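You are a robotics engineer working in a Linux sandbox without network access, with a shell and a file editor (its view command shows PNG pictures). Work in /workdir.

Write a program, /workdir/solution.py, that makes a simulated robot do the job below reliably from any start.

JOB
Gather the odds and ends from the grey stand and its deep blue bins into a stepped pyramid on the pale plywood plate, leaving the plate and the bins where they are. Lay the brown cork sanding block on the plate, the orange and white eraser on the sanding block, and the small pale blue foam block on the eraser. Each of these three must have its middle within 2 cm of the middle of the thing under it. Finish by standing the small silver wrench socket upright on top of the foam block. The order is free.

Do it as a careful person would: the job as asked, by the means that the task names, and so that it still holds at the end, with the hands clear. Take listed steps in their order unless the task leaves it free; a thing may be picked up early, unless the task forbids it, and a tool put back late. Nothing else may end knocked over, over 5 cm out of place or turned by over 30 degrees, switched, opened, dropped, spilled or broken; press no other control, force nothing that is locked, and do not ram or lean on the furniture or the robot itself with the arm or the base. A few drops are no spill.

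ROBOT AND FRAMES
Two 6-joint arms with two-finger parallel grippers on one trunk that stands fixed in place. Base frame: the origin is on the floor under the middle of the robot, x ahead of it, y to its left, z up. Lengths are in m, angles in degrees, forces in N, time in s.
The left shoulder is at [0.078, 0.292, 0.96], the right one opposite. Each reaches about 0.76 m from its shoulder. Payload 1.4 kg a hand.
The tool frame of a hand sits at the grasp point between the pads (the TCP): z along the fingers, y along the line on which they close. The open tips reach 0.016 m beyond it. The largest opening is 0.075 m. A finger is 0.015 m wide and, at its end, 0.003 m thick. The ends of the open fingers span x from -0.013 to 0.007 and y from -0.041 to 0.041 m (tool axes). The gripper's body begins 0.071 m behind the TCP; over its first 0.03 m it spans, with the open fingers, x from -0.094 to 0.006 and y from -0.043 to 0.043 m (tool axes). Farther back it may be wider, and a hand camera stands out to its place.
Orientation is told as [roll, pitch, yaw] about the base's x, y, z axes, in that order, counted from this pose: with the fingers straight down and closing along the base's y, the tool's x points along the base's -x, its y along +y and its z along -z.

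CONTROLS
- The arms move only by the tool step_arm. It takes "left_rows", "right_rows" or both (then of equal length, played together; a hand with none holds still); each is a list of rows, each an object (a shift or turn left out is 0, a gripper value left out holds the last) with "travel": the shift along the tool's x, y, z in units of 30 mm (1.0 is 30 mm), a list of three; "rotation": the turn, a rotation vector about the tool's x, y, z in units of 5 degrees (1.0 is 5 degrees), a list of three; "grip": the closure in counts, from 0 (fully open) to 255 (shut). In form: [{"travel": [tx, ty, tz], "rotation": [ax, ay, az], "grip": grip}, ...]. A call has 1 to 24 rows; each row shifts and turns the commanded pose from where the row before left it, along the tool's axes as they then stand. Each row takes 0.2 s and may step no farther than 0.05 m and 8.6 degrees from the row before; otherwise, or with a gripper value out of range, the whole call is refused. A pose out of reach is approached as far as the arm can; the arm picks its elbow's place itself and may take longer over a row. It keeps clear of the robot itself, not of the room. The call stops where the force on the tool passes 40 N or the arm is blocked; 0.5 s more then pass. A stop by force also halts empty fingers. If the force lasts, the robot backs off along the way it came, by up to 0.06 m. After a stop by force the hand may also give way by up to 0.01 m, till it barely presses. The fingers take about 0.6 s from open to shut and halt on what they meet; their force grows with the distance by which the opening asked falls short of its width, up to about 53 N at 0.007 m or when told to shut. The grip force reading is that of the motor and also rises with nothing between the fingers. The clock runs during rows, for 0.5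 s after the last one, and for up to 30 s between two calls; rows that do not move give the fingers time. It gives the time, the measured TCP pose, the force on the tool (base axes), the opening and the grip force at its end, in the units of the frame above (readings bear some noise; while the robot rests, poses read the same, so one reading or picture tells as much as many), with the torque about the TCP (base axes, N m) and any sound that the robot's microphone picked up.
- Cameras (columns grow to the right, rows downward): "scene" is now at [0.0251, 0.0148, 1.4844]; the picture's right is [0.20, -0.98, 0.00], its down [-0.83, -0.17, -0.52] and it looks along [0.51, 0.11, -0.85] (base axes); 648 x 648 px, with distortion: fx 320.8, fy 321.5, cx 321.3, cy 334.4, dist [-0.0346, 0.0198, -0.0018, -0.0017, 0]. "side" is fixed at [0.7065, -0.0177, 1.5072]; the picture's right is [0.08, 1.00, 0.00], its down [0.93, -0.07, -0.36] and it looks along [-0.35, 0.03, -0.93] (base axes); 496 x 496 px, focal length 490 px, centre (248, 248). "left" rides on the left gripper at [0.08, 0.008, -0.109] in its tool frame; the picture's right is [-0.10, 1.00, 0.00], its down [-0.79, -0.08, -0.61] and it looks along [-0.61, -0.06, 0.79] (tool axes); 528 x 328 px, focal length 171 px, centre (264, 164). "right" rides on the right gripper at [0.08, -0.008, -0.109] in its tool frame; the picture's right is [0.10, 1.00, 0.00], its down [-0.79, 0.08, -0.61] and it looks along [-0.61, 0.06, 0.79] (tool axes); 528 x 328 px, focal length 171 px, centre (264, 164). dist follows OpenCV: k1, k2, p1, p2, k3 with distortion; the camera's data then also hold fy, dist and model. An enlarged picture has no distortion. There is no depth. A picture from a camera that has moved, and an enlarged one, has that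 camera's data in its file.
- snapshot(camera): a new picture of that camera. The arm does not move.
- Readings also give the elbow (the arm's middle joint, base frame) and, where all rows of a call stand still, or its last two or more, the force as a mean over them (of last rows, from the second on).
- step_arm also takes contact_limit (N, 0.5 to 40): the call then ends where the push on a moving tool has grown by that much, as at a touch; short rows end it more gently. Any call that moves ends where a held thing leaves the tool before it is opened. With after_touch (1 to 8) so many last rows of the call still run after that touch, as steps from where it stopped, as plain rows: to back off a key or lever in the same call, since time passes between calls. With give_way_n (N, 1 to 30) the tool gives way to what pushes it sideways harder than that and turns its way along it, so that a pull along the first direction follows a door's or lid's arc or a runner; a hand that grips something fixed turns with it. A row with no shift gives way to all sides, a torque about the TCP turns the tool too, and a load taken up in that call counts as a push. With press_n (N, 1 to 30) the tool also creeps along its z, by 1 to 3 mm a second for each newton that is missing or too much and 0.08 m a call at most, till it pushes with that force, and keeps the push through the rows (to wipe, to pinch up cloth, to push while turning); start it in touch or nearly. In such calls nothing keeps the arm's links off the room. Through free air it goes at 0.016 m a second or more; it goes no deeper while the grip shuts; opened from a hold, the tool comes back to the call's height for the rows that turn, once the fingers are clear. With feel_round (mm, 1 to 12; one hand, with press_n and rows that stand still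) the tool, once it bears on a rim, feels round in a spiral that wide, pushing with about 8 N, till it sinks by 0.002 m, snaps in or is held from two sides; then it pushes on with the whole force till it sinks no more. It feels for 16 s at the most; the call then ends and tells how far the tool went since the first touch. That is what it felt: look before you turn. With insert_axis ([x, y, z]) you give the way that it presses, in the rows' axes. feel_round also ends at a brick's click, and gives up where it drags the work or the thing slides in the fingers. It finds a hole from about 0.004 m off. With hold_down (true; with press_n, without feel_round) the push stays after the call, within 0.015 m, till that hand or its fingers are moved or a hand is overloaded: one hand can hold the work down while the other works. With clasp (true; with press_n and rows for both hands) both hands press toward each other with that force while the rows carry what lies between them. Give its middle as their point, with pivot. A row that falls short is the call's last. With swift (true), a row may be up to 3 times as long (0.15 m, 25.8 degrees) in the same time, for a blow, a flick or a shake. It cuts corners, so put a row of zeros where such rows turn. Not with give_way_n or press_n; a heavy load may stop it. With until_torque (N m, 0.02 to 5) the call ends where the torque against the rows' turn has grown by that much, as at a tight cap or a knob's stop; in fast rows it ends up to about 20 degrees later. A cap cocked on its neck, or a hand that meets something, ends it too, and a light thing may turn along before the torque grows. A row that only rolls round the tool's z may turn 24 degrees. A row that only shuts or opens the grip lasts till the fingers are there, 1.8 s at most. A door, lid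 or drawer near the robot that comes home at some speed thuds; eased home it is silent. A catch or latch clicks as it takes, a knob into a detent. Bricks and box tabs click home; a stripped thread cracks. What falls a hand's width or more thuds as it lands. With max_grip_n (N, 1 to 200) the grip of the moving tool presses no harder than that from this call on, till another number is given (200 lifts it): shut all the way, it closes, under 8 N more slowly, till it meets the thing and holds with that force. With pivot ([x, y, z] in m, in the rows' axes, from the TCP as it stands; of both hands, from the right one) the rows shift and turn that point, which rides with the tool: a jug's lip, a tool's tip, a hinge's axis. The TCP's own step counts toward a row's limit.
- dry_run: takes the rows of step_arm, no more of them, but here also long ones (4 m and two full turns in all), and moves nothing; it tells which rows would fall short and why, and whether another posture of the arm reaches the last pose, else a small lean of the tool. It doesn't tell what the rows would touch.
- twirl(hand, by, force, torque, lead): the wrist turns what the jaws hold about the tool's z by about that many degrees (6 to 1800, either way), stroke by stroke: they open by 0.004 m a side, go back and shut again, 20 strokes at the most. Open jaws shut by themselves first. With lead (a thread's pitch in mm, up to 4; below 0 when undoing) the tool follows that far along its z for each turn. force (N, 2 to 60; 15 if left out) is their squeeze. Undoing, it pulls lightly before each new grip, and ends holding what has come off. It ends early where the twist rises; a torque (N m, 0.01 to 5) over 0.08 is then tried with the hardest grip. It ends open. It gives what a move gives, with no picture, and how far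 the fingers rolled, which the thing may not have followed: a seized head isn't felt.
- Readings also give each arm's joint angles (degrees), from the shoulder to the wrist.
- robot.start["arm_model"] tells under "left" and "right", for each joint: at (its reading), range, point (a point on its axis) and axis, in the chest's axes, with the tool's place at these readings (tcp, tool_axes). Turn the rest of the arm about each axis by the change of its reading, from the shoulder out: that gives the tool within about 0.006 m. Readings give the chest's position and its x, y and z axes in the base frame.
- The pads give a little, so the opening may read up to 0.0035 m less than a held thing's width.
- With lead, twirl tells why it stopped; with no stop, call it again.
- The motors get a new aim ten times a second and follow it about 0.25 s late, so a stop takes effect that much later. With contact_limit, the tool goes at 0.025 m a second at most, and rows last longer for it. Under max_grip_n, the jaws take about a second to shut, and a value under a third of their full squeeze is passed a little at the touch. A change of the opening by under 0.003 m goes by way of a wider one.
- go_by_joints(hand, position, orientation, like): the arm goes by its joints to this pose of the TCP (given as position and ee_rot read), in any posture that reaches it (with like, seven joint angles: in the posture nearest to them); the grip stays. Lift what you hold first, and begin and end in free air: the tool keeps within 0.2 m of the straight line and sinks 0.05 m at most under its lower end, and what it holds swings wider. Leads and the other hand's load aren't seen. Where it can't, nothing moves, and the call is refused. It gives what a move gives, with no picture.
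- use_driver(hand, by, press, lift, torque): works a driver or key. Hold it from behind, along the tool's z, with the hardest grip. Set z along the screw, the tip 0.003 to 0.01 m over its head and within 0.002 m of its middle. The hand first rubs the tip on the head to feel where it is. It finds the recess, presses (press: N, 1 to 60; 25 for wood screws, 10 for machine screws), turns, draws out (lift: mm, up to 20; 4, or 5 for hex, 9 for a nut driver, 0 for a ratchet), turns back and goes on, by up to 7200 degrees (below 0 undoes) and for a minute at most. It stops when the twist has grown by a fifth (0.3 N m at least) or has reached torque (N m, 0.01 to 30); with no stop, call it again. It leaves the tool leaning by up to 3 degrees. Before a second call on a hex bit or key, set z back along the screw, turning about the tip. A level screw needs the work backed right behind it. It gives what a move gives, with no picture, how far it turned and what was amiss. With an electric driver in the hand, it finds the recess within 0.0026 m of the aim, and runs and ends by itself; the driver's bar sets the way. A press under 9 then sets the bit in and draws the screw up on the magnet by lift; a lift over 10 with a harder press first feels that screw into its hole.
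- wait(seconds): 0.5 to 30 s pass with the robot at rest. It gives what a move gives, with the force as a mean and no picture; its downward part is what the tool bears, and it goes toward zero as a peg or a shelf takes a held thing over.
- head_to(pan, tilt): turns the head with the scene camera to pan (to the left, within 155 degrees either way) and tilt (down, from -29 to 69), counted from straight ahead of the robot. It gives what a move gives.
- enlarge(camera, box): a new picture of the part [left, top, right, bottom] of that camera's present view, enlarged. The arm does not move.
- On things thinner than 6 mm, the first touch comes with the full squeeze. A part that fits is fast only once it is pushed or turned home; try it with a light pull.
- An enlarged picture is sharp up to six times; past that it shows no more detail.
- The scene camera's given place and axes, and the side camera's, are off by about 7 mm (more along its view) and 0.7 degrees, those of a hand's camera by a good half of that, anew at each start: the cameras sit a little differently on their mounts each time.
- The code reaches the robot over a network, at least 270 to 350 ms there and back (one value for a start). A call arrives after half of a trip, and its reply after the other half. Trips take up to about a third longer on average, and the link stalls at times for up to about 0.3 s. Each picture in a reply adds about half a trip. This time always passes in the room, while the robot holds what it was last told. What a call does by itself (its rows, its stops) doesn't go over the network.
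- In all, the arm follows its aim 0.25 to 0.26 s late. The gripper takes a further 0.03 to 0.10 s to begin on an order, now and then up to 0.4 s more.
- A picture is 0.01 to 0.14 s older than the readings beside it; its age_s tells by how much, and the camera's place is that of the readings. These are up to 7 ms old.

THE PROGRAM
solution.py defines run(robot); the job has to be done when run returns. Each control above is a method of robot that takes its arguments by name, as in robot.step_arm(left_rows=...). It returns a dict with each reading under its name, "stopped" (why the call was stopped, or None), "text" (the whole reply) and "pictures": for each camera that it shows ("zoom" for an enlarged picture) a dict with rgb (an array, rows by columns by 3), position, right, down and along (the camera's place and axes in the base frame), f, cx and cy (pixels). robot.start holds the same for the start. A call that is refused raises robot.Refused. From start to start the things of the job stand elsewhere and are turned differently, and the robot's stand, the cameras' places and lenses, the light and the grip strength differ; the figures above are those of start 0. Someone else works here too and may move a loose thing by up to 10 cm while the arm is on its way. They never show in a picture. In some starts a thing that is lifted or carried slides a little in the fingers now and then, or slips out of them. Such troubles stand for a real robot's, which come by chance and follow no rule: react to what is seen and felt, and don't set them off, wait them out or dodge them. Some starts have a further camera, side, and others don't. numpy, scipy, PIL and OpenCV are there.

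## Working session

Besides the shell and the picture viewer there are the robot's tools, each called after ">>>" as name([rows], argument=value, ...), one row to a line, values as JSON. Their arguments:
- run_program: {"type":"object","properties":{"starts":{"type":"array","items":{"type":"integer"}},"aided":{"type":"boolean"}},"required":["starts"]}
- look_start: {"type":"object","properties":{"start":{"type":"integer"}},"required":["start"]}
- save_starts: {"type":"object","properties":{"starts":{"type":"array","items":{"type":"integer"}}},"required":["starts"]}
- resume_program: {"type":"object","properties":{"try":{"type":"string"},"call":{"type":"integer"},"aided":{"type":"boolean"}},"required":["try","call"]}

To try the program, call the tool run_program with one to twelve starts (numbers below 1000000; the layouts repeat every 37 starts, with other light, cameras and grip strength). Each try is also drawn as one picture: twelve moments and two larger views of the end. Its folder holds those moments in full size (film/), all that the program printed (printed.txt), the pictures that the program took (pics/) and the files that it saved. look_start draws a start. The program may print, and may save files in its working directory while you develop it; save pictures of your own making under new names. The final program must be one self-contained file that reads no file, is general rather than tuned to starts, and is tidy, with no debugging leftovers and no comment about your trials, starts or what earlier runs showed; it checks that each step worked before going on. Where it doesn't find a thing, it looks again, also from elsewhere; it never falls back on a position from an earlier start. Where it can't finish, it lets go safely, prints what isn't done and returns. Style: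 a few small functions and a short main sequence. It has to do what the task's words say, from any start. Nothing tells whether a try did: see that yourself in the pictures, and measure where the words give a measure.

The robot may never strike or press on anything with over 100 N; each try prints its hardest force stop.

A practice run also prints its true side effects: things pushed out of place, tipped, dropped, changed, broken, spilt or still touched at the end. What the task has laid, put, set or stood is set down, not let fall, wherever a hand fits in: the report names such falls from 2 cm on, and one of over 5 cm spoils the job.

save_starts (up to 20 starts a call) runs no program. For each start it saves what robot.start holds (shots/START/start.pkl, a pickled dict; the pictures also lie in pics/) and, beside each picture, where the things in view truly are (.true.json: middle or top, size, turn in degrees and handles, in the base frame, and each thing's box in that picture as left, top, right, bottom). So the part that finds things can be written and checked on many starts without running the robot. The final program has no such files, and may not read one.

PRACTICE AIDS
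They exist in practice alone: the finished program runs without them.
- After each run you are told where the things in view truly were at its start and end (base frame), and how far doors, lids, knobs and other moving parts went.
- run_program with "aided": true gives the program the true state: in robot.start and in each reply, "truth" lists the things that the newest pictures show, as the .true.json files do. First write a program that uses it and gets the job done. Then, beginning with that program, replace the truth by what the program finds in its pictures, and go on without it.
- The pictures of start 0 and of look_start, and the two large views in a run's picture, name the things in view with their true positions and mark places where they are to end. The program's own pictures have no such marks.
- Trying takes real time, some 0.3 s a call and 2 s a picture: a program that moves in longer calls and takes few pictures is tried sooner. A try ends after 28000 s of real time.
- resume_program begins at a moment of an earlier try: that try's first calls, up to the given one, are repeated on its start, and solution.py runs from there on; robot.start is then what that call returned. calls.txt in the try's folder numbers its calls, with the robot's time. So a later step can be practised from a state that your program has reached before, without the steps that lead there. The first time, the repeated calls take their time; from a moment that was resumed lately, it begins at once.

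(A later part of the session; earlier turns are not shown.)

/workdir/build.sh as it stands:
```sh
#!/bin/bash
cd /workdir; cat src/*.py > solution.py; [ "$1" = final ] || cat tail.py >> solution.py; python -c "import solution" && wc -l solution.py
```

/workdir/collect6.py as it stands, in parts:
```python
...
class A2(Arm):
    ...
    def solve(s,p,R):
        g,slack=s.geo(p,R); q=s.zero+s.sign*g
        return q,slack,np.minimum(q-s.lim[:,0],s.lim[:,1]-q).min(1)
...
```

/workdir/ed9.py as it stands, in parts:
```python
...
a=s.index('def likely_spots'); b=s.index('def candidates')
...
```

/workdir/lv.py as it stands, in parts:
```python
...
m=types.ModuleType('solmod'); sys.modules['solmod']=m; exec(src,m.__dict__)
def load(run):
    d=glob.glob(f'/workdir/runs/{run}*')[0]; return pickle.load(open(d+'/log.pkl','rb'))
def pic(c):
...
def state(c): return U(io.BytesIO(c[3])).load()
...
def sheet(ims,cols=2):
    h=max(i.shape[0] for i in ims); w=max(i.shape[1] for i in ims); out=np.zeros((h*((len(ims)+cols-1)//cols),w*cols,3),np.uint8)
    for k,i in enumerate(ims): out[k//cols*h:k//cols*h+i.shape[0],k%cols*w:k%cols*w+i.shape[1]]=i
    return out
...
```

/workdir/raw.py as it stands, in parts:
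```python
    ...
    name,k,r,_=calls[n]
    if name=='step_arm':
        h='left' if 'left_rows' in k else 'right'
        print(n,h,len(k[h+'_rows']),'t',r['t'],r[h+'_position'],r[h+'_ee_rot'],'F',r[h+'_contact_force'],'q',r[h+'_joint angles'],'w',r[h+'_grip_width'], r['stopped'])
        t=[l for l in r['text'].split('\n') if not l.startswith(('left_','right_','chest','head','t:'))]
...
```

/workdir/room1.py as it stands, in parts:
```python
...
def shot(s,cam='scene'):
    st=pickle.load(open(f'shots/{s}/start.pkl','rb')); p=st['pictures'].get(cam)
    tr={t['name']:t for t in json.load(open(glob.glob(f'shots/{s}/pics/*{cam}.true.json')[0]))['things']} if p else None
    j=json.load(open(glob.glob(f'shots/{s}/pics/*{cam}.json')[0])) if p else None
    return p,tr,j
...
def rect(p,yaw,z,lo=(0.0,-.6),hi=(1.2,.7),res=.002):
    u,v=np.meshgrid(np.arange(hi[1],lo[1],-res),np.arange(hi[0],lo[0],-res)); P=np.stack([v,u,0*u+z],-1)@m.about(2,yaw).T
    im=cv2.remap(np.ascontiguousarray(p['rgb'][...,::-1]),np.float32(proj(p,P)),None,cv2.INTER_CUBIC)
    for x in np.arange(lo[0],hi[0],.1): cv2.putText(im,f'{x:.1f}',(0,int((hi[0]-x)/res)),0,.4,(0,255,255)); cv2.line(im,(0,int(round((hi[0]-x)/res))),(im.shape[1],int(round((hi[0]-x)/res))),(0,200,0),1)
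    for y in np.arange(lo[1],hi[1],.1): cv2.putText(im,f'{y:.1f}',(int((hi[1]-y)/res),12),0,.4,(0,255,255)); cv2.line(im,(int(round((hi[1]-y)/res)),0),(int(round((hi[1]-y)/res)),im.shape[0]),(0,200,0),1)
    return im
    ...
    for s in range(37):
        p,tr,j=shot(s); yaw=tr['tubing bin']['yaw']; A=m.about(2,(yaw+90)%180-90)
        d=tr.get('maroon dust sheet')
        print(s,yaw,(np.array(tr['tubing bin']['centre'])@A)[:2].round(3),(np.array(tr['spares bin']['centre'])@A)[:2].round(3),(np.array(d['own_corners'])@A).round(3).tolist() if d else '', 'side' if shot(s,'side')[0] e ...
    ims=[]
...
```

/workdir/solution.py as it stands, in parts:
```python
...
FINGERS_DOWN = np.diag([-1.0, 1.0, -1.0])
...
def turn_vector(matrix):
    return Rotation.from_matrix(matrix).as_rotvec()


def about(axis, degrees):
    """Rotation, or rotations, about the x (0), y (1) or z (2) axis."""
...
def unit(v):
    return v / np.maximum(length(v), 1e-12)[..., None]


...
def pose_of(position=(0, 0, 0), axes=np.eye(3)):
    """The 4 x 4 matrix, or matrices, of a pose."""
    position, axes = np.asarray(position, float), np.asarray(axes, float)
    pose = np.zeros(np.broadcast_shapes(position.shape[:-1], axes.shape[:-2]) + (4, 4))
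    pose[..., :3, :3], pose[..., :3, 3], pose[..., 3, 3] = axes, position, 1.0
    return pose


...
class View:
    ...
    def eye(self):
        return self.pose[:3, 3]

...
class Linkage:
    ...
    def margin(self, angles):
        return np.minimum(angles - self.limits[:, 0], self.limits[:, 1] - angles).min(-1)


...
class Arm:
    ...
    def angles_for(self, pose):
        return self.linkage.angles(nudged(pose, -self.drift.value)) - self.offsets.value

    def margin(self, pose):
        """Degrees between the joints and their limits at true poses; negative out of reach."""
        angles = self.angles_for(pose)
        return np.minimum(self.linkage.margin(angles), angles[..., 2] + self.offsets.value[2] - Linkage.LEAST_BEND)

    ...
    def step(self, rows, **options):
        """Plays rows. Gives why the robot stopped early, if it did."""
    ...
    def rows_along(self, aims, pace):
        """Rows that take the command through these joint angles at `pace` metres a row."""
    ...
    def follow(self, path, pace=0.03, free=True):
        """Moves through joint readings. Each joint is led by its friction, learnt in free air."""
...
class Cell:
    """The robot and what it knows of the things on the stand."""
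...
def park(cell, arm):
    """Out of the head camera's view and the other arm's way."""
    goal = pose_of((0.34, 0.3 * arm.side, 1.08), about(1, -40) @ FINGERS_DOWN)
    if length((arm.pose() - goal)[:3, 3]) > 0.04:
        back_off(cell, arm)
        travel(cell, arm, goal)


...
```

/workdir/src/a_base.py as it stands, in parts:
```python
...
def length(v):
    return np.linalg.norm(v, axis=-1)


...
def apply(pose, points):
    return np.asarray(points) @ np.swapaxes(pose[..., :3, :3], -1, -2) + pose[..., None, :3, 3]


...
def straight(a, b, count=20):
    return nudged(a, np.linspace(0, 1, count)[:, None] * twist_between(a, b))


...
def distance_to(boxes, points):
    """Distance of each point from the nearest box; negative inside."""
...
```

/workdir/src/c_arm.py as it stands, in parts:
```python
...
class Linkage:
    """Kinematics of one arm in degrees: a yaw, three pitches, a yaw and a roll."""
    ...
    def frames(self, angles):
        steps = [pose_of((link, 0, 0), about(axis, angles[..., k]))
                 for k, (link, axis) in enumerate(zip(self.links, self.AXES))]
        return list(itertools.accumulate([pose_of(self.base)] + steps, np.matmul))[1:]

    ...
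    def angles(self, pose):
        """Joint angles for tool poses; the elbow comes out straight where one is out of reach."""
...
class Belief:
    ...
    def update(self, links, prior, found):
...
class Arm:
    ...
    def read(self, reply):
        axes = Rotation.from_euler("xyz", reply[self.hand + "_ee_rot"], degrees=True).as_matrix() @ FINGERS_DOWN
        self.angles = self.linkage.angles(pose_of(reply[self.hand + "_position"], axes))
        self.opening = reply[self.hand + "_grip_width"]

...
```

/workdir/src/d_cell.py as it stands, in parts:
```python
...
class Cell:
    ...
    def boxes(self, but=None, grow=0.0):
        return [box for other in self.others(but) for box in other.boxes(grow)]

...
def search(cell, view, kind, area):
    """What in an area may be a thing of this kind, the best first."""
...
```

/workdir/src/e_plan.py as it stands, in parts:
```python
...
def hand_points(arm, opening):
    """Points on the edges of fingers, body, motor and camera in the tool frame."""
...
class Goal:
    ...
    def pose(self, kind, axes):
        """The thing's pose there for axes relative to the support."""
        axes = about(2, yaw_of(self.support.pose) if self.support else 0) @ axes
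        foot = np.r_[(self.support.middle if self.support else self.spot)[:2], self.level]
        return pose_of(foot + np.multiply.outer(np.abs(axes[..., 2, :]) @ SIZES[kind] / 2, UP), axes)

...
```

View /tmp/lv.png

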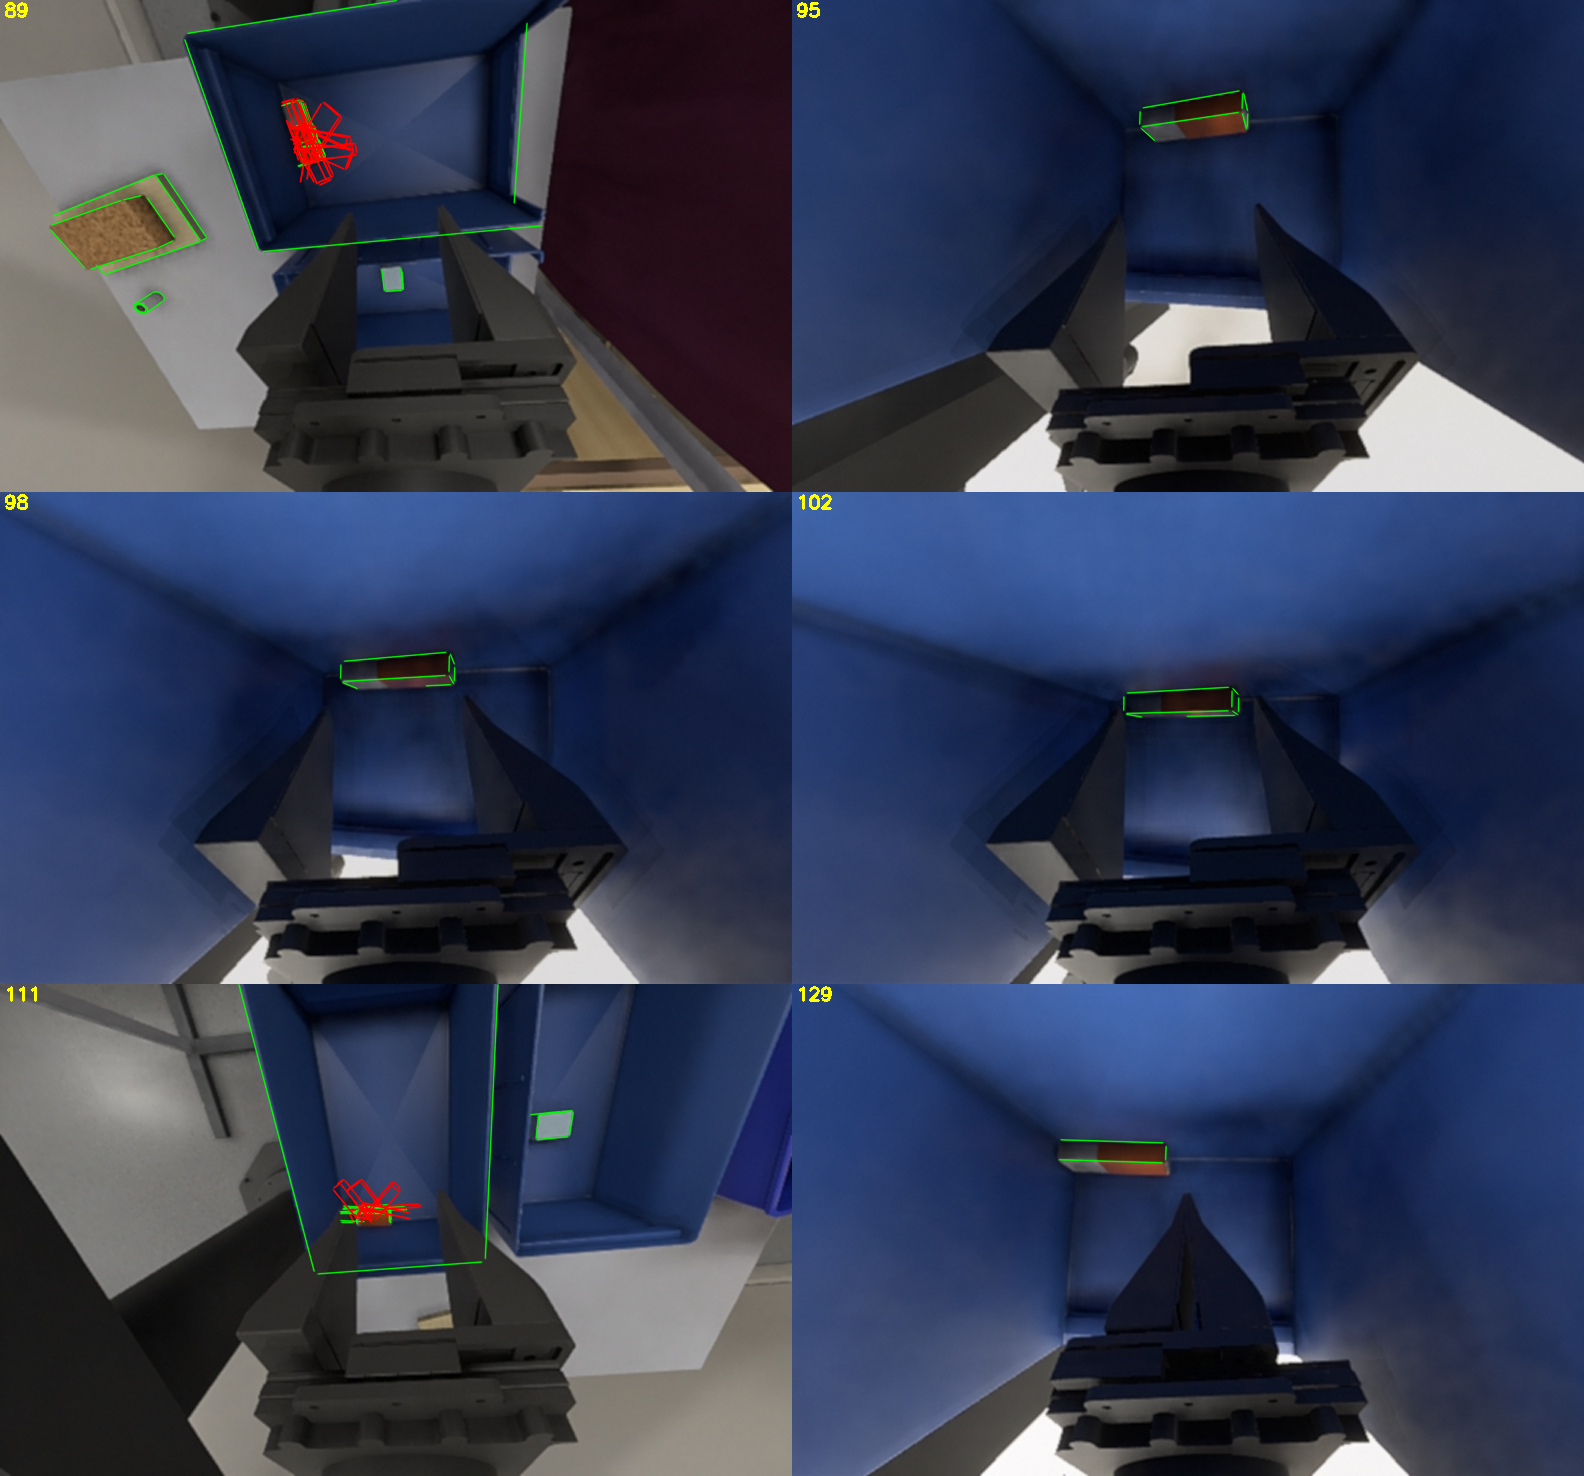

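```bash
cd /workdir; cat > clr.py <<'E'
import glob,sys
from lv import *
np.set_printoptions(precision=0,suppress=True,linewidth=200)
rows=[]
for d in sorted(sum([glob.glob('runs/'+p+'*') for p in sys.argv[1:]],[])):
    calls,_=pickle.load(open(d+'/log.pkl','rb')); last={}; prev=None
    for n,(name,k,r,st) in enumerate(calls):
        tr={t['name']:np.array(t['centre']) for t in r.get('truth') or [] if t['name'] in('tubing bin','spares bin')}
        moved={a:np.linalg.norm(tr[a]-last[a]) for a in tr if a in last}; last.update(tr)
        if name!='step_arm': continue
        h='left' if 'left_rows' in k else 'right'
        if prev is not None and min(r[h+'_position'][2],prev[h+'_position'][2])<0.73 and np.linalg.norm(np.subtract(r[h+'_position'],prev[h+'_position'])[:2])<.06:
            j=next((j for j in range(n,len(calls)) if calls[j][3]),None); i=next((j for j in range(n,0,-1) if calls[j][3]),None)
            try: cell=state(calls[j if j and j-n<3 else i])
            except Exception as e: prev=r; continue
            arm=cell.arms[h=='right']; arm.read(prev); a=arm.pose(); w0=arm.opening; arm.read(r); b=arm.pose()
            P=m.hand_points(arm,max(w0,arm.opening)); poses=m.straight(a,b,25)
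            D=m.distance_to([x for o in cell.bins for x in o.boxes()],np.float32(m.apply(poses,P)))
            q=np.unravel_index(D.argmin(),D.shape); mv=max(moved.values(),default=-1)
            if D.min()<.008 or mv>.0012:
                W=m.apply(poses[q[0]],P[q[1]][None])[0]; o=min(cell.bins,key=lambda o:m.length(o.middle-W))
                print(d[5:],n,h[0],'moved %.0f'%(mv*1000),'clear %.1f'%(D.min()*1000),'w%.0f'%(arm.opening*1000),'hand',P[q[1]]*1000,'bin',(W-o.middle)@o.pose[:3,:3]*1000,'z %.0f-%.0f'%(a[2,3]*1000,b[2,3]*1000))
        prev=r
E
python clr.py 012 013 014 2>&1 | grep -v start25 | head -90
```

```text
012_start12 38 l moved 0 clear 6.9 w52 hand [  6.  43. -95.] bin [42. 65. 65.] z 685-642
012_start12 40 l moved 0 clear 6.0 w52 hand [  6.  43. -95.] bin [41. 66. 47.] z 642-625
012_start12 42 l moved 0 clear 6.0 w21 hand [  6.  43. -95.] bin [41. 66. 47.] z 625-625
012_start12 43 l moved 0 clear 7.3 w21 hand [  11.    0. -121.] bin [-2. 79. 68.] z 625-691
012_start4 47 l moved 0 clear 4.6 w52 hand [  11.    0. -121.] bin [-1. 78. 66.] z 642-623
012_start4 49 l moved 0 clear 4.3 w21 hand [  11.    0. -121.] bin [-1. 78. 66.] z 623-623
012_start4 50 l moved 0 clear 4.2 w21 hand [  11.    0. -121.] bin [-0. 78. 65.] z 622-689
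012_start7 55 r moved 0 clear 2.0 w71 hand [  5. -40.  16.] bin [-107.  -30.  -37.] z 685-644
012_start7 57 r moved 0 clear 2.0 w71 hand [  5. -40.  16.] bin [-107.  -30.  -37.] z 644-641
012_start7 58 r moved 0 clear 1.5 w71 hand [  5. -40.  16.] bin [-107.  -29.  -38.] z 642-643
012_start7 59 r moved 0 clear 3.1 w71 hand [  5. -40.  16.] bin [-106.  -31.  -55.] z 643-626
012_start7 61 r moved 0 clear 3.1 w62 hand [  5. -40.  16.] bin [-106.  -31.  -55.] z 626-626
012_start7 62 r moved 0 clear 4.8 w62 hand [  5. -35.  16.] bin [-104.  -28.  -56.] z 625-752
012_start7 81 r moved 0 clear 3.0 w35 hand [  50.    0. -121.] bin [-119.    5.   65.] z 632-625
012_start7 82 r moved 0 clear 2.8 w35 hand [  50.    0. -121.] bin [-118.    5.   65.] z 625-682
013_start8 87 l moved 0 clear 6.5 w75 hand [  7.  63. -60.] bin [-124.   58.   44.] z 683-641
013_start8 89 l moved 0 clear 6.5 w75 hand [  7.  63. -60.] bin [-124.   56.   44.] z 641-640
013_start8 90 l moved 0 clear 3.0 w75 hand [  7.  63. -60.] bin [-120.   61.   42.] z 640-639
013_start8 91 l moved 0 clear 3.0 w75 hand [  7.  63. -60.] bin [-120.   61.   42.] z 639-639
013_start8 92 l moved 0 clear 4.6 w75 hand [  7.  63. -60.] bin [-122.   59.   42.] z 639-621
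013_start8 94 l moved 0 clear 5.0 w64 hand [  7.  63. -60.] bin [-122.   59.   25.] z 621-622
013_start8 95 l moved 0 clear 6.6 w64 hand [  7.  58. -60.] bin [-124.   62.   24.] z 621-747
013_start8 138 l moved 0 clear 4.5 w66 hand [  7. -59. -68.] bin [-122.  -54.   61.] z 690-656
013_start8 140 l moved 0 clear 2.2 w66 hand [  7. -59. -60.] bin [-120.  -52.   24.] z 656-627
013_start8 142 l moved 0 clear 2.2 w66 hand [  7. -59. -60.] bin [-120.  -52.   24.] z 627-626
013_start8 143 l moved 0 clear 2.7 w35 hand [  7. -59. -60.] bin [-120.  -53.   22.] z 626-624
013_start8 144 l moved 0 clear 2.5 w35 hand [  7. -43. -60.] bin [-120.  -68.   22.] z 624-763
014_start19 64 l moved 0 clear 7.0 w36 hand [-94.  44. -60.] bin [-10. -65.  62.] z 683-644
014_start19 66 l moved 0 clear 7.2 w36 hand [-94.  44. -60.] bin [-11. -65.  55.] z 645-624
014_start19 68 l moved 0 clear 6.2 w21 hand [-94.  44. -60.] bin [-12. -66.  34.] z 624-624
014_start19 69 l moved 0 clear 6.3 w0 hand [-94.  37. -60.] bin [-20. -66.  35.] z 624-703
014_start20 74 l moved 0 clear 7.2 w71 hand [  5. -45. -12.] bin [-102.   26.   63.] z 708-706
014_start20 75 l moved 0 clear 6.0 w71 hand [-20. -42.   2.] bin [-103.   10.   62.] z 706-730
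014_start20 77 l moved 0 clear -1.1 w71 hand [  6. -52. -32.] bin [-110.   30.   60.] z 730-684
014_start20 79 l moved 3 clear -4.2 w71 hand [-55. -54. -37.] bin [-113.  -26.   42.] z 683-644
014_start20 81 l moved 0 clear -4.2 w71 hand [-51. -53. -33.] bin [-113.  -24.   32.] z 644-644
014_start20 82 l moved 2 clear -4.2 w71 hand [  5. -48. -20.] bin [-113.   27.  -10.] z 644-624
014_start20 84 l moved 0 clear -4.2 w22 hand [-18. -41.   6.] bin [-113.   -2.  -33.] z 624-624
014_start20 85 l moved 0 clear 7.1 w0 hand [-94.  37. -60.] bin [-22. -65.  63.] z 624-704
014_start20 94 l moved 0 clear 6.3 w71 hand [  7. -62. -60.] bin [-16.  66.  56.] z 769-680
014_start20 96 l moved 0 clear 6.5 w71 hand [  7. -62. -60.] bin [-18.  66.  56.] z 682-681
014_start20 97 l moved 0 clear 5.5 w71 hand [-10.  40.  16.] bin [-104.  -24.  -27.] z 681-642
014_start20 99 l moved 0 clear 3.5 w71 hand [-10.  40.  16.] bin [-106.  -20.  -27.] z 642-642
014_start20 100 l moved 0 clear 3.5 w71 hand [  7. -62. -60.] bin [-23.  68.  17.] z 642-641
014_start20 101 l moved 0 clear 3.9 w71 hand [-10.  40.  16.] bin [-105.  -21.  -27.] z 641-624
014_start20 103 l moved 0 clear 4.4 w71 hand [-10.  40.  16.] bin [-105.  -26.  -44.] z 624-624
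014_start20 104 l moved 0 clear 4.6 w71 hand [-10.  40.  16.] bin [-104.  -26.  -44.] z 624-624
014_start20 105 l moved 0 clear 4.3 w71 hand [-10.  40.  16.] bin [-105.  -26.  -43.] z 624-624
014_start20 106 l moved 0 clear 4.3 w71 hand [-10.  40.  16.] bin [-105.  -26.  -43.] z 624-624
014_start20 107 l moved 6 clear 3.5 w0 hand [-10.  40.  16.] bin [-105.  -26.  -43.] z 624-625
014_start20 108 l moved 0 clear 5.2 w44 hand [-10.  27.  16.] bin [-104.  -13.  -42.] z 625-625
014_start20 109 l moved 0 clear 2.9 w44 hand [-10.  27.  16.] bin [-106.  -12.  -43.] z 624-744
014_start20 128 l moved 0 clear 5.8 w0 hand [-10.   4.  16.] bin [-103.   -6.  -19.] z 692-647
014_start20 130 l moved 0 clear 3.0 w0 hand [-10.  -4.  16.] bin [-106.    3.  -20.] z 647-645
014_start20 131 l moved 0 clear 3.0 w0 hand [-10.  -4.  16.] bin [-106.    3.  -20.] z 645-621
014_start20 132 l moved 10 clear 1.2 w0 hand [-10.   4.  16.] bin [-108.   21.  -45.] z 621-621
014_start20 133 l moved 0 clear 1.2 w0 hand [-10.   4.  16.] bin [-108.   21.  -45.] z 621-621
014_start20 134 l moved 0 clear 1.7 w0 hand [-10.  -4.  16.] bin [-107.   29.  -45.] z 621-751
014_start24 98 l moved 0 clear 7.9 w0 hand [ 5. -4. 16.] bin [ 84. -64.  19.] z 770-695
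014_start24 100 l moved 0 clear 7.2 w0 hand [ 5. -4. 16.] bin [ 85. -65.  20.] z 695-690
014_start24 101 l moved 0 clear 4.4 w0 hand [ 5. -4. 16.] bin [ 86. -68. -27.] z 690-648
014_start24 103 l moved 0 clear 2.0 w0 hand [ 5. -4. 16.] bin [ 86. -70. -53.] z 648-622
014_start24 104 l moved 0 clear 2.0 w0 hand [ 5. -4. 16.] bin [ 86. -70. -53.] z 622-626
014_start24 120 l moved 0 clear 7.0 w49 hand [  5. -29.  16.] bin [107.  19. -19.] z 656-655
014_start24 121 l moved 0 clear 5.8 w49 hand [  5. -29.  16.] bin [108.  18. -42.] z 655-633
014_start24 123 l moved 1 clear 5.3 w34 hand [  5. -29.  16.] bin [108.  15. -42.] z 633-633
014_start24 124 l moved 1 clear 4.5 w34 hand [  5. -22.  16.] bin [109.   8. -42.] z 633-731
```

```bash
cd /workdir; cat > room2.py <<'E'
from room1 import *
np.set_printoptions(precision=3,suppress=True,linewidth=200)
def tri(s,pa,pb):
    yaw=(shot(s)[1]['tubing bin']['yaw']+90)%180-90; A=m.about(2,yaw); M=np.zeros((3,3)); v=np.zeros(3)
    for cam,q in (('scene',pa),('side',pb)):
        c=np.array(shot(s,cam)[0]['position'])@A; d=m.unit(np.r_[q,.6]-c); N=np.eye(3)-np.outer(d,d); M+=N; v+=N@c
    return np.linalg.solve(M,v)
print(7,tri(7,(.91,.192),(.843,.10)),tri(7,(.872,.19),(.808,.10)))
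print(25,tri(25,(.943,.185),(.89,.135)),tri(25,(.90,.18),(.85,.135)))
print(1,tri(1,(1.0,.115),(.935,.11)),tri(1,(.955,.11),(.90,.11)))
for s in range(37):
    tr={}
    for f in glob.glob(f'shots/{s}/pics/*.true.json'): tr.update({t['name']:t for t in json.load(open(f))['things']})
    A=m.about(2,(tr['tubing bin']['yaw']+90)%180-90); t=tr.get('blue parts bin'); b=tr['sanding block']
    print(s,*((np.array(t['centre'])@A,t['size'],t['yaw']) if t else ()),'block',np.array(b['centre'])@A, set(tr)-{'sanding block','plywood hatch blank','eraser','foam offcut','wrench socket','tubing bin','spares bin','maroon dust sheet','blue parts bin','spanner'})
E
python room2.py
cat > /tmp/dry.py <<'E'
import re
def run(robot):
    cell=Cell(robot); out=[]
    rng=np.random.default_rng(0)
    for arm in cell.arms:
        park(cell,arm)
    arm=cell.arms[1]
    arm.follow(np.linspace(arm.angles,arm.angles_for(pose_of((0.42,-0.2,0.9),FINGERS_DOWN)),20))
    for i in range(400):
        axes=about(2,rng.uniform(0,360))@about(0,rng.uniform(-20,20))@about(1,-rng.uniform(-45,56))@FINGERS_DOWN
        y,z=rng.uniform(-.3,.2),rng.uniform(.62,.85)
        a,b=pose_of((.45,y,z),axes),pose_of((.2,y,z),axes)
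        if arm.margin(straight(a,pose_of((.3,y,z),axes))).min()<2: continue
        rows=arm.rows_along(np.linspace(arm.aim,arm.angles_for(a),20),0.08)
        P=arm.linkage.pose(np.linspace(arm.aim,arm.angles_for(a),9))
        P=np.concatenate([P,straight(a,b,17)[1:]])
        rows=[{"travel": (step[:3, 3] / 0.03).tolist(), "rotation": np.degrees(turn_vector(step[:3, :3]) / 5).tolist()} for step in np.linalg.inv(P[:-1]) @ P[1:]]
        try: r=robot.dry_run(right_rows=rows)
        except robot.Refused as e: print('ref',e); continue
        out.append((P,r['text']))
        if len(out)<3: print(r['text'][:700],[k for k in r])
    import pickle; pickle.dump(out,open('dry.pkl','wb')); print(len(out))
E
cat src/*.py /tmp/dry.py > solution.py
```

```text
7 [0.795 0.153 0.733] [0.766 0.152 0.729]
25 [0.799 0.151 0.741] [0.771 0.15  0.732]
1 [0.861 0.103 0.724] [0.841 0.102 0.706]
0 block [ 0.672 -0.068  0.615] set()
1 block [ 0.639 -0.024  0.615] set()
2 block [ 0.672 -0.116  0.615] set()
3 block [0.618 0.018 0.615] set()
4 [0.736 0.259 0.637] [0.105, 0.24, 0.075] -169.0 block [0.696 0.052 0.615] set()
5 [0.786 0.261 0.637] [0.105, 0.24, 0.075] -169.0 block [0.615 0.025 0.615] set()
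6 [0.786 0.216 0.637] [0.105, 0.24, 0.075] -169.0 block [ 0.557 -0.113  0.615] set()
7 block [0.692 0.024 0.615] set()
8 [0.786 0.263 0.637] [0.105, 0.24, 0.075] -169.0 block [ 0.648 -0.02   0.615] set()
9 block [0.687 0.093 0.615] set()
10 block [0.609 0.027 0.615] set()
11 block [ 0.674 -0.02   0.615] set()
12 [0.786 0.25  0.637] [0.105, 0.24, 0.075] -169.0 block [0.648 0.032 0.615] set()
13 block [ 0.561 -0.043  0.615] set()
14 block [ 0.672 -0.074  0.615] set()
15 [0.755 0.155 0.637] [0.105, 0.24, 0.075] -169.0 block [ 0.572 -0.16   0.615] set()
16 [0.736 0.28  0.637] [0.105, 0.24, 0.075] -169.0 block [0.563 0.036 0.615] set()
17 block [0.698 0.001 0.615] set()
18 block [ 0.672 -0.076  0.615] set()
19 [0.786 0.289 0.637] [0.105, 0.24, 0.075] -169.0 block [ 0.687 -0.048  0.615] set()
20 block [0.702 0.077 0.615] set()
21 block [ 0.612 -0.142  0.615] set()
22 [0.736 0.241 0.637] [0.105, 0.24, 0.075] -169.0 block [ 0.664 -0.076  0.615] set()
23 block [ 0.627 -0.003  0.615] set()
24 [0.786 0.334 0.637] [0.105, 0.24, 0.075] -169.0 block [0.667 0.155 0.615] set()
25 block [0.734 0.117 0.615] set()
26 block [ 0.69  -0.153  0.615] set()
27 block [ 0.673 -0.025  0.615] set()
28 block [ 0.685 -0.042  0.615] set()
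29 [0.745 0.155 0.637] [0.105, 0.24, 0.075] -169.0 block [ 0.563 -0.118  0.615] set()
30 block [0.679 0.043 0.615] set()
31 [0.786 0.275 0.637] [0.105, 0.24, 0.075] -169.0 block [0.654 0.053 0.615] set()
32 block [ 0.614 -0.124  0.615] set()
33 [0.736 0.16  0.637] [0.105, 0.24, 0.075] -169.0 block [ 0.567 -0.101  0.615] set()
34 [0.736 0.243 0.637] [0.105, 0.24, 0.075] -169.0 block [0.651 0.022 0.615] set()
35 block [ 0.671 -0.023  0.615] set()
36 block [0.686 0.007 0.615] set()
```

>>> run_program(starts=[0], aided=true)

```text
start 0: the program ran to its end; ended at 65 s after 156 calls; force stops 0; side effects: none; picture: runs/016_start0/film.png
truly, at the start (base frame, m): sanding block middle [0.672, -0.068, 0.615], turned 180.0 degrees; plywood hatch blank middle [0.51, -0.127, 0.606], turned -9.0 degrees; eraser middle [0.387, 0.151, 0.61], turned 180.0 degrees; foam offcut middle [0.557, 0.131, 0.615], turned 180.0 degrees; wrench socket middle [0.355, -0.141, 0.614], turned -18.0 degrees; tubing bin middle [0.387, 0.151, 0.662], turned 180.0 degrees; spares bin middle [0.557, 0.151, 0.662], turned 180.0 degrees; maroon dust sheet middle [0.297, 0.501, 0.67], its own corners [[0.621, 0.532, 0.372], [-0.008, 0.516, 0.382], [-0.042, 0.474, 0.484], [0.616, 0.474, 0.492]], 7% lying open
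truly, at the end (base frame, m): sanding block middle [0.672, -0.068, 0.615], turned 180.0 degrees; plywood hatch blank middle [0.51, -0.127, 0.606], turned -9.0 degrees; eraser middle [0.387, 0.151, 0.61], turned 180.0 degrees; foam offcut middle [0.557, 0.131, 0.615], turned 180.0 degrees; wrench socket middle [0.355, -0.141, 0.614], turned -18.0 degrees; tubing bin middle [0.387, 0.151, 0.662], turned 180.0 degrees; spares bin middle [0.557, 0.151, 0.662], turned 180.0 degrees
right hand would fall short: row 24 (row 24: the arm would meet the robot's body; short by 0.011 m and 0.0 degrees; no clear posture reaches the last pose from here; it does with the tool turned by [-22.0, 15.0, -14.0] degrees about the base axes) ['stopped', 'text', 'right hand would fall short', 'truth', 'pictures']
right hand would fall short: row 22, 23, 24 (row 22: the arm would meet the robot's body; short by 0.006 m and 0.0 degrees; no clear posture reaches the last pose from here) ['stopped', 'text', 'right hand would fall short', 'truth', 'pictures']
153
```

```bash
cd /workdir; ./build.sh; cat > dry1.py <<'E'
import pickle,re,numpy as np
from lv import m
np.set_printoptions(precision=3,suppress=True,linewidth=200)
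out=pickle.load(open('runs/016_start0/dry.pkl','rb')); st=pickle.load(open('shots/0/start.pkl','rb')); L=m.Linkage(st,'right')
print(L.links,L.base,L.to_tool[:3,3],L.limits.round(0).tolist())
R=[]
for P,t in out:
    g=re.search(r"row (\d+): the arm would meet the robot's body; short by ([\d.]+)",t)
    k=int(g[1]) if g else None
    if k is not None and k<=8: print('early',t[:100]); continue
    if g:
        p=P[k].copy(); p[0,3]+=float(g[2])
    else:
        g2=re.search(r"row (\d+):",t); p=P[int(g2[1])-1 if g2 else -1]
    q=L.angles(p); F=L.frames(q); R.append((bool(g),F[3][:3,3],F[4][:3,3],p[:3,3],m.apply(p,[[.08,0,-.11]])[0],m.apply(p,[[-.09,0,-.09]])[0],q))
R.sort(key=lambda r:(not r[0],-r[2][0]))
for r in R[:200:1]:
    if r[0] or r[2][0]<.2: print(int(r[0]),'w4',r[1],'w5',r[2],'tcp',r[3],'cam',r[4],'back',r[5],r[6].round(0))
E
python dry1.py | awk 'NR<3 || NR%2==0' | cut -c1-190 | head -60
```

```text
1765 solution.py
[0.    0.02  0.264 0.252 0.074 0.   ] [ 0.06 -0.3   0.96] [ 0.166  0.    -0.044] [[-148.0, 173.0], [-178.0, 28.0], [7.0, 161.0], [-74.0, 102.0], [-88.0, 88.0], [-118.0, 118.0]]
1 w4 [ 0.327 -0.204  0.944] w5 [ 0.302 -0.213  0.875] tcp [ 0.214 -0.222  0.727] cam [ 0.183 -0.155  0.842] back [ 0.316 -0.254  0.797] [ 20. -54. 118.  46.  -5.  53.]
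1 w4 [ 0.287 -0.311  0.93 ] w5 [ 0.296 -0.311  0.857] tcp [ 0.276 -0.259  0.694] cam [ 0.183 -0.309  0.78 ] back [ 0.351 -0.278  0.795] [ -3. -55. 132.   6.  21. -12.]
1 w4 [ 0.28  -0.134  0.938] w5 [ 0.287 -0.129  0.865] tcp [ 0.29  -0.165  0.696] cam [ 0.185 -0.167  0.783] back [ 0.351 -0.13   0.802] [ 37. -53. 120.  15. -16.  23.]
1 w4 [ 0.268 -0.103  0.965] w5 [ 0.28  -0.092  0.892] tcp [ 0.293 -0.075  0.722] cam [ 0.193 -0.035  0.805] back [ 0.341 -0.115  0.832] [ 43. -58. 118.  18. -13.  70.]
1 w4 [0.273 0.058 1.   ] w5 [0.276 0.063 0.926] tcp [0.307 0.024 0.762] cam [0.189 0.021 0.83 ] back [0.349 0.062 0.875] [ 59. -44.  79.  50. -27.  45.]
1 w4 [ 0.277 -0.111  0.905] w5 [ 0.273 -0.115  0.832] tcp [ 0.255 -0.178  0.673] cam [ 0.182 -0.204  0.784] back [ 0.316 -0.102  0.755] [ 41. -44. 116.  22. -13.   2.]
1 w4 [0.281 0.002 1.032] w5 [ 0.269 -0.014  0.961] tcp [ 0.3   -0.092  0.811] cam [ 0.196 -0.012  0.846] back [ 0.334 -0.067  0.931] [ 54. -56.  91.  70. -39.  85.]
1 w4 [ 0.288 -0.013  0.959] w5 [ 0.267 -0.039  0.893] tcp [ 0.239 -0.101  0.735] cam [0.193 0.014 0.792] back [ 0.294 -0.112  0.849] [ 51. -46.  96.  68. -19. 110.]
1 w4 [ 0.291 -0.193  1.027] w5 [ 0.266 -0.205  0.958] tcp [ 0.208 -0.204  0.796] cam [ 0.223 -0.1    0.882] back [ 0.253 -0.268  0.897] [ 25. -75. 124.  64.  -6. 106.]
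1 w4 [ 0.275 -0.031  0.989] w5 [ 0.263 -0.046  0.917] tcp [ 0.227 -0.107  0.761] cam [ 0.274 -0.173  0.869] back [ 0.232 -0.01   0.842] [ 51. -54. 102.  58.   9. -52.]
1 w4 [ 0.258 -0.099  1.011] w5 [ 0.256 -0.101  0.937] tcp [ 0.262 -0.122  0.767] cam [ 0.327 -0.192  0.864] back [ 0.217 -0.061  0.869] [ 45. -68. 118.  42.   9. -85.]
1 w4 [ 0.28  -0.176  1.   ] w5 [ 0.254 -0.191  0.932] tcp [ 0.237 -0.283  0.788] cam [ 0.193 -0.158  0.815] back [ 0.28  -0.273  0.907] [ 29. -70. 126.  59. -40.  97.]
1 w4 [ 0.234 -0.168  1.022] w5 [ 0.253 -0.153  0.952] tcp [ 0.279 -0.165  0.782] cam [ 0.177 -0.216  0.858] back [ 0.316 -0.123  0.897] [ 37. -81. 133.  19.  -9.   2.]
1 w4 [0.256 0.003 0.969] w5 [ 0.251 -0.005  0.896] tcp [ 0.255 -0.083  0.743] cam [ 0.177 -0.11   0.851] back [0.299 0.007 0.822] [ 57. -49.  97.  49. -19.  11.]
1 w4 [ 0.25  -0.062  1.015] w5 [ 0.25  -0.062  0.941] tcp [ 0.229 -0.08   0.771] cam [ 0.259 -0.174  0.864] back [ 0.231 -0.006  0.874] [ 51. -65. 112.  42.  13. -48.]
1 w4 [ 0.26  -0.398  0.867] w5 [ 0.25  -0.393  0.794] tcp [ 0.239 -0.284  0.661] cam [ 0.193 -0.27   0.789] back [ 0.277 -0.395  0.709] [-26. -37. 129.   7.  26.  33.]
1 w4 [ 0.224 -0.306  1.043] w5 [ 0.249 -0.306  0.973] tcp [ 0.268 -0.232  0.819] cam [ 0.183 -0.332  0.857] back [ 0.301 -0.242  0.942] [ -2. -97. 142.  26.  35. -36.]
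1 w4 [ 0.237 -0.164  1.048] w5 [ 0.247 -0.156  0.975] tcp [ 0.215 -0.081  0.823] cam [ 0.281 -0.197  0.849] back [ 0.205 -0.081  0.95 ] [ 38. -85. 129.  36.  42. -80.]
1 w4 [ 0.26  -0.393  0.982] w5 [ 0.246 -0.387  0.91 ] tcp [ 0.219 -0.288  0.771] cam [ 0.179 -0.268  0.9  ] back [ 0.268 -0.393  0.823] [-25. -70. 134.  38.  20.  31.]
1 w4 [ 0.241 -0.237  0.922] w5 [ 0.246 -0.236  0.848] tcp [ 0.23  -0.176  0.688] cam [ 0.254 -0.303  0.73 ] back [ 0.23  -0.155  0.813] [ 19. -54. 140.  -1.  36. -79.]
1 w4 [ 0.212 -0.071  0.858] w5 [ 0.243 -0.025  0.809] tcp [0.334 0.029 0.674] cam [ 0.207 -0.019  0.678] back [0.325 0.008 0.799] [ 56. -34. 116. -40. -23.  29.]
1 w4 [ 0.263 -0.018  0.952] w5 [ 0.242 -0.047  0.887] tcp [ 0.264 -0.17   0.769] cam [ 0.305 -0.167  0.898] back [ 0.218 -0.056  0.801] [ 54. -48. 101.  65. -19. -62.]
1 w4 [ 0.254 -0.024  1.043] w5 [ 0.241 -0.042  0.973] tcp [ 0.223 -0.127  0.824] cam [ 0.259 -0.175  0.946] back [ 0.218 -0.019  0.89 ] [ 55. -64. 101.  71.  -1. -47.]
1 w4 [ 0.215 -0.002  0.864] w5 [0.24  0.046 0.814] tcp [0.22  0.16  0.687] cam [0.28  0.038 0.684] back [0.203 0.126 0.808] [ 62. -32. 101. -26.  35. -45.]
1 w4 [ 0.212 -0.161  1.024] w5 [ 0.239 -0.137  0.959] tcp [ 0.218 -0.059  0.807] cam [ 0.177 -0.183  0.847] back [ 0.263 -0.057  0.926] [ 42. -83. 135.   9.  28. -10.]
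1 w4 [ 0.212 -0.136  1.047] w5 [ 0.238 -0.108  0.984] tcp [ 0.322 -0.125  0.834] cam [ 0.189 -0.137  0.86 ] back [ 0.324 -0.101  0.96 ] [ 47. -85. 129.  14. -33.  26.]
1 w4 [ 0.236 -0.183  1.067] w5 [ 0.237 -0.182  0.993] tcp [ 0.215 -0.206  0.824] cam [ 0.201 -0.295  0.926] back [ 0.244 -0.13   0.921] [ 34. -91. 130.  51.   7. -42.]
1 w4 [ 0.209 -0.238  0.865] w5 [ 0.235 -0.228  0.796] tcp [ 0.287 -0.227  0.632] cam [ 0.258 -0.333  0.712] back [ 0.256 -0.163  0.738] [ 22. -33. 141. -41.   7. -66.]
1 w4 [ 0.249 -0.135  1.006] w5 [ 0.233 -0.149  0.935] tcp [ 0.271 -0.244  0.797] cam [ 0.195 -0.131  0.806] back [ 0.281 -0.223  0.922] [ 41. -72. 126.  53. -49. 100.]
1 w4 [ 0.212 -0.123  1.008] w5 [ 0.231 -0.102  0.94 ] tcp [ 0.32  -0.132  0.796] cam [ 0.194 -0.083  0.81 ] back [ 0.312 -0.133  0.923] [ 49. -75. 130.  13. -44.  62.]
1 w4 [ 0.209 -0.196  0.869] w5 [ 0.229 -0.182  0.8  ] tcp [ 0.276 -0.204  0.636] cam [ 0.228 -0.295  0.725] back [ 0.26  -0.128  0.736] [ 35. -36. 138. -31.  -5. -46.]
1 w4 [ 0.246 -0.092  1.034] w5 [ 0.227 -0.113  0.965] tcp [ 0.23  -0.209  0.822] cam [ 0.294 -0.229  0.94 ] back [ 0.188 -0.106  0.886] [ 48. -72. 117.  67.  -8. -77.]
1 w4 [ 0.232 -0.136  1.002] w5 [ 0.225 -0.142  0.929] tcp [ 0.284 -0.228  0.792] cam [ 0.322 -0.238  0.923] back [ 0.205 -0.141  0.842] [ 44. -73. 129.  41. -22. -92.]
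1 w4 [ 0.224 -0.226  1.054] w5 [ 0.222 -0.227  0.98 ] tcp [ 0.209 -0.258  0.812] cam [ 0.134 -0.176  0.89 ] back [ 0.267 -0.278  0.923] [ 24. -96. 138.  50. -21.  62.]
1 w4 [ 0.209 -0.02   0.87 ] w5 [0.221 0.001 0.8  ] tcp [0.287 0.004 0.641] cam [ 0.303 -0.089  0.74 ] back [0.215 0.057 0.731] [ 62. -34. 106.  -1.  -6. -62.]
1 w4 [ 0.215 -0.239  1.09 ] w5 [ 0.22  -0.237  1.017] tcp [ 0.21  -0.256  0.846] cam [ 0.179 -0.345  0.944] back [ 0.238 -0.184  0.947] [  21. -106.  135.   56.    7.  -48.]
1 w4 [0.203 0.042 1.043] w5 [0.219 0.079 0.981] tcp [0.246 0.126 0.818] cam [0.168 0.026 0.866] back [0.268 0.143 0.942] [ 67. -58.  91.  24.  -6.  15.]
1 w4 [0.211 0.09  0.964] w5 [0.218 0.106 0.892] tcp [0.241 0.098 0.721] cam [ 0.233 -0.003  0.812] back [0.224 0.167 0.827] [ 69. -39.  79.  36.  -2. -25.]
1 w4 [ 0.168 -0.242  1.001] w5 [ 0.217 -0.215  0.953] tcp [ 0.321 -0.219  0.816] cam [ 0.19  -0.251  0.824] back [ 0.303 -0.196  0.94 ] [ 28. -94. 155. -21. -18.  -1.]
1 w4 [ 0.2   -0.23   0.886] w5 [ 0.214 -0.223  0.814] tcp [ 0.209 -0.107  0.687] cam [ 0.202 -0.087  0.821] back [ 0.218 -0.228  0.725] [ 27. -40. 145. -28.  25. 114.]
1 w4 [0.211 0.041 0.869] w5 [0.213 0.047 0.795] tcp [ 0.336 -0.01   0.689] cam [ 0.32  -0.034  0.822] back [0.23  0.058 0.709] [ 66. -29.  90.  25. -37. -77.]
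1 w4 [ 0.199 -0.031  1.045] w5 [ 0.213 -0.004  0.978] tcp [ 0.323 -0.013  0.846] cam [0.192 0.022 0.846] back [ 0.299 -0.026  0.97 ] [ 63. -70. 110.  26. -50.  70.]
1 w4 [ 0.187 -0.13   1.04 ] w5 [ 0.213 -0.096  0.979] tcp [ 0.279 -0.074  0.822] cam [ 0.178 -0.156  0.862] back [ 0.278 -0.045  0.946] [ 53. -86. 133.   8. -15.   3.]
1 w4 [0.21  0.039 0.881] w5 [0.21  0.039 0.807] tcp [0.221 0.013 0.638] cam [ 0.281 -0.055  0.739] back [0.174 0.079 0.736] [ 66. -32.  92.  30.   6. -62.]
1 w4 [0.191 0.039 0.946] w5 [0.208 0.083 0.888] tcp [0.262 0.145 0.737] cam [0.151 0.072 0.765] back [0.279 0.131 0.863] [ 69. -44.  97.  -2. -18.  34.]
1 w4 [ 0.209 -0.116  0.873] w5 [ 0.207 -0.119  0.799] tcp [ 0.231 -0.181  0.64 ] cam [ 0.248 -0.243  0.76 ] back [ 0.198 -0.085  0.717] [ 51. -39. 126.   6.  -7. -57.]
1 w4 [ 0.211 -0.025  0.803] w5 [ 0.206 -0.035  0.73 ] tcp [ 0.308 -0.136  0.634] cam [ 0.278 -0.145  0.767] back [ 0.23  -0.036  0.644] [ 61. -20. 100.  19. -41. -58.]
1 w4 [ 0.179 -0.234  1.081] w5 [ 0.205 -0.22   1.013] tcp [ 0.247 -0.245  0.848] cam [ 0.126 -0.256  0.908] back [ 0.281 -0.214  0.967] [  29. -113.  142.   38.  -18.   11.]
1 w4 [ 0.182 -0.262  1.023] w5 [ 0.204 -0.255  0.953] tcp [ 0.228 -0.298  0.788] cam [ 0.125 -0.33   0.871] back [ 0.267 -0.238  0.893] [  17. -101.  152.   21.  -12.  -17.]
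1 w4 [0.213 0.052 0.879] w5 [0.203 0.03  0.809] tcp [ 0.246 -0.07   0.676] cam [ 0.267 -0.09   0.809] back [0.193 0.037 0.721] [ 66. -30.  88.  51. -17. -49.]
1 w4 [0.214 0.046 0.939] w5 [0.202 0.019 0.871] tcp [ 0.241 -0.097  0.751] cam [ 0.24  -0.111  0.886] back [0.205 0.021 0.782] [ 66. -41.  92.  63. -21. -36.]
1 w4 [ 0.185 -0.224  0.914] w5 [ 0.2   -0.215  0.842] tcp [ 0.228 -0.153  0.684] cam [ 0.192 -0.087  0.797] back [ 0.224 -0.252  0.764] [ 31. -50. 150. -24.  -0. 112.]
1 w4 [ 0.2   -0.021  0.899] w5 [ 0.2   -0.022  0.825] tcp [ 0.246 -0.05   0.662] cam [0.131 0.003 0.711] back [ 0.272 -0.055  0.787] [ 63. -41. 109.  22. -33.  86.]
1 w4 [ 0.213 -0.098  0.897] w5 [ 0.199 -0.115  0.827] tcp [ 0.26  -0.211  0.697] cam [ 0.153 -0.127  0.699] back [ 0.268 -0.172  0.818] [ 53. -45. 124.  27. -53.  91.]
1 w4 [ 0.172 -0.324  0.913] w5 [ 0.198 -0.33   0.844] tcp [ 0.25  -0.241  0.707] cam [ 0.18  -0.357  0.712] back [ 0.244 -0.254  0.833] [-12. -46. 156. -43.  48. -61.]
1 w4 [0.208 0.022 0.908] w5 [ 0.197 -0.001  0.838] tcp [ 0.214 -0.084  0.689] cam [ 0.283 -0.101  0.805] back [0.156 0.004 0.759] [ 65. -39.  98.  50.  -3. -71.]
1 w4 [0.198 0.012 0.903] w5 [0.195 0.007 0.83 ] tcp [ 0.245 -0.064  0.681] cam [ 0.243 -0.119  0.805] back [0.2   0.036 0.746] [ 66. -39. 102.  32. -16. -41.]
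1 w4 [ 0.211 -0.159  0.911] w5 [ 0.195 -0.174  0.84 ] tcp [ 0.224 -0.293  0.72 ] cam [ 0.234 -0.304  0.855] back [ 0.19  -0.175  0.751] [ 43. -50. 136.  21. -26. -60.]
1 w4 [ 0.194 -0.085  0.931] w5 [ 0.193 -0.087  0.857] tcp [ 0.268 -0.153  0.717] cam [ 0.284 -0.187  0.847] back [ 0.187 -0.069  0.769] [ 58. -53. 126.  19. -21. -73.]
```

```bash
cd /workdir; cat >> dry1.py <<'E'
print('-----')
class A: pass
arm=A(); pic=st['pictures']['right']; c=m.Cell(type('R',(),{'start':st})()); arm=c.arms[1]
H=m.hand_points(arm,0.075); rows=[]
for P,t in out:
    g=re.search(r"row (\d+): the arm would meet the robot's body; short by ([\d.]+)",t)
    if not g or int(g[1])<=8: continue
    p=P[int(g[1])].copy(); p[0,3]+=float(g[2]); W=m.apply(p,H); F=L.frames(L.angles(p)); i=W[:,0].argmin()
    rows.append((W[i,0],W[i,2],F[3][0,3],F[4][0,3],F[4][2,3],*H[i]))
rows=np.array(rows); print(len(rows)); print(rows[np.argsort(-rows[:,0])][:30]); print(np.percentile(rows[:,0],[0,10,25,50,75,90,100]))
E
python dry1.py | sed -n '/-----/,$p'; cat > room3.py <<'E'
from room1 import *
ims=[]
for s,z,cam in ((1,0,'scene'),(13,0,'scene'),(35,0,'scene'),(13,.735,'scene'),(35,.735,'scene'),(17,.735,'scene')):
    p,tr,j=shot(s,cam); ims.append(rect(p,(tr['tubing bin']['yaw']+90)%180-90,z,lo=(0.2,-.7),hi=(1.5,.6)))
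cv2.imwrite('/tmp/lv.png',sheet(ims,3)); print('ok')
E
python room3.py
```

```text
-----
133
[[ 0.196  0.818  0.209  0.235  0.796 -0.044  0.031 -0.2  ]
 [ 0.192  0.676  0.21   0.246  0.793  0.1    0.003 -0.125]
 [ 0.189  0.822  0.209  0.229  0.8   -0.044  0.031 -0.2  ]
 [ 0.183  0.672  0.212  0.243  0.809  0.1    0.003 -0.125]
 [ 0.178  0.763  0.211  0.209  0.734 -0.044  0.031 -0.2  ]
 [ 0.177  0.816  0.211  0.213  0.795 -0.044  0.031 -0.2  ]
 [ 0.167  0.711  0.189  0.23   0.837  0.098 -0.021 -0.125]
 [ 0.166  0.696  0.209  0.221  0.8   -0.094  0.064 -0.075]
 [ 0.166  0.853  0.266  0.282  0.946  0.1    0.003 -0.125]
 [ 0.166  0.804  0.288  0.267  0.893  0.098 -0.021 -0.125]
 [ 0.165  0.822  0.28   0.279  0.914  0.1    0.003 -0.125]
 [ 0.165  0.854  0.281  0.269  0.961  0.098 -0.021 -0.125]
 [ 0.165  0.822  0.28   0.254  0.932  0.098 -0.021 -0.125]
 [ 0.165  0.846  0.249  0.267  0.917  0.098 -0.021 -0.125]
 [ 0.165  0.806  0.212  0.231  0.94   0.098 -0.021 -0.125]
 [ 0.165  0.803  0.26   0.25   0.794  0.098 -0.021 -0.125]
 [ 0.164  0.845  0.245  0.252  0.897  0.098 -0.021 -0.125]
 [ 0.164  0.812  0.233  0.238  0.942  0.098 -0.021 -0.125]
 [ 0.164  0.841  0.168  0.217  0.953  0.081  0.005 -0.14 ]
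 [ 0.164  0.806  0.249  0.233  0.935  0.098 -0.021 -0.125]
 [ 0.164  0.835  0.273  0.276  0.926  0.1    0.003 -0.125]
 [ 0.164  0.861  0.23   0.249  0.96   0.007  0.064 -0.06 ]
 [ 0.164  0.861  0.271  0.261  0.953 -0.094 -0.064 -0.06 ]
 [ 0.164  0.857  0.212  0.238  0.984  0.1    0.003 -0.125]
 [ 0.164  0.748  0.211  0.206  0.73  -0.044  0.031 -0.2  ]
 [ 0.164  0.812  0.268  0.28   0.892  0.098 -0.021 -0.125]
 [ 0.164  0.832  0.275  0.263  0.917 -0.094  0.064 -0.06 ]
 [ 0.164  0.69   0.209  0.25   0.809  0.1    0.003 -0.125]
 [ 0.164  0.869  0.216  0.222  0.971  0.007 -0.064 -0.075]
 [ 0.164  0.789  0.219  0.251  0.91   0.1    0.003 -0.125]]
[0.051 0.11  0.137 0.156 0.163 0.165 0.196]
ok
```

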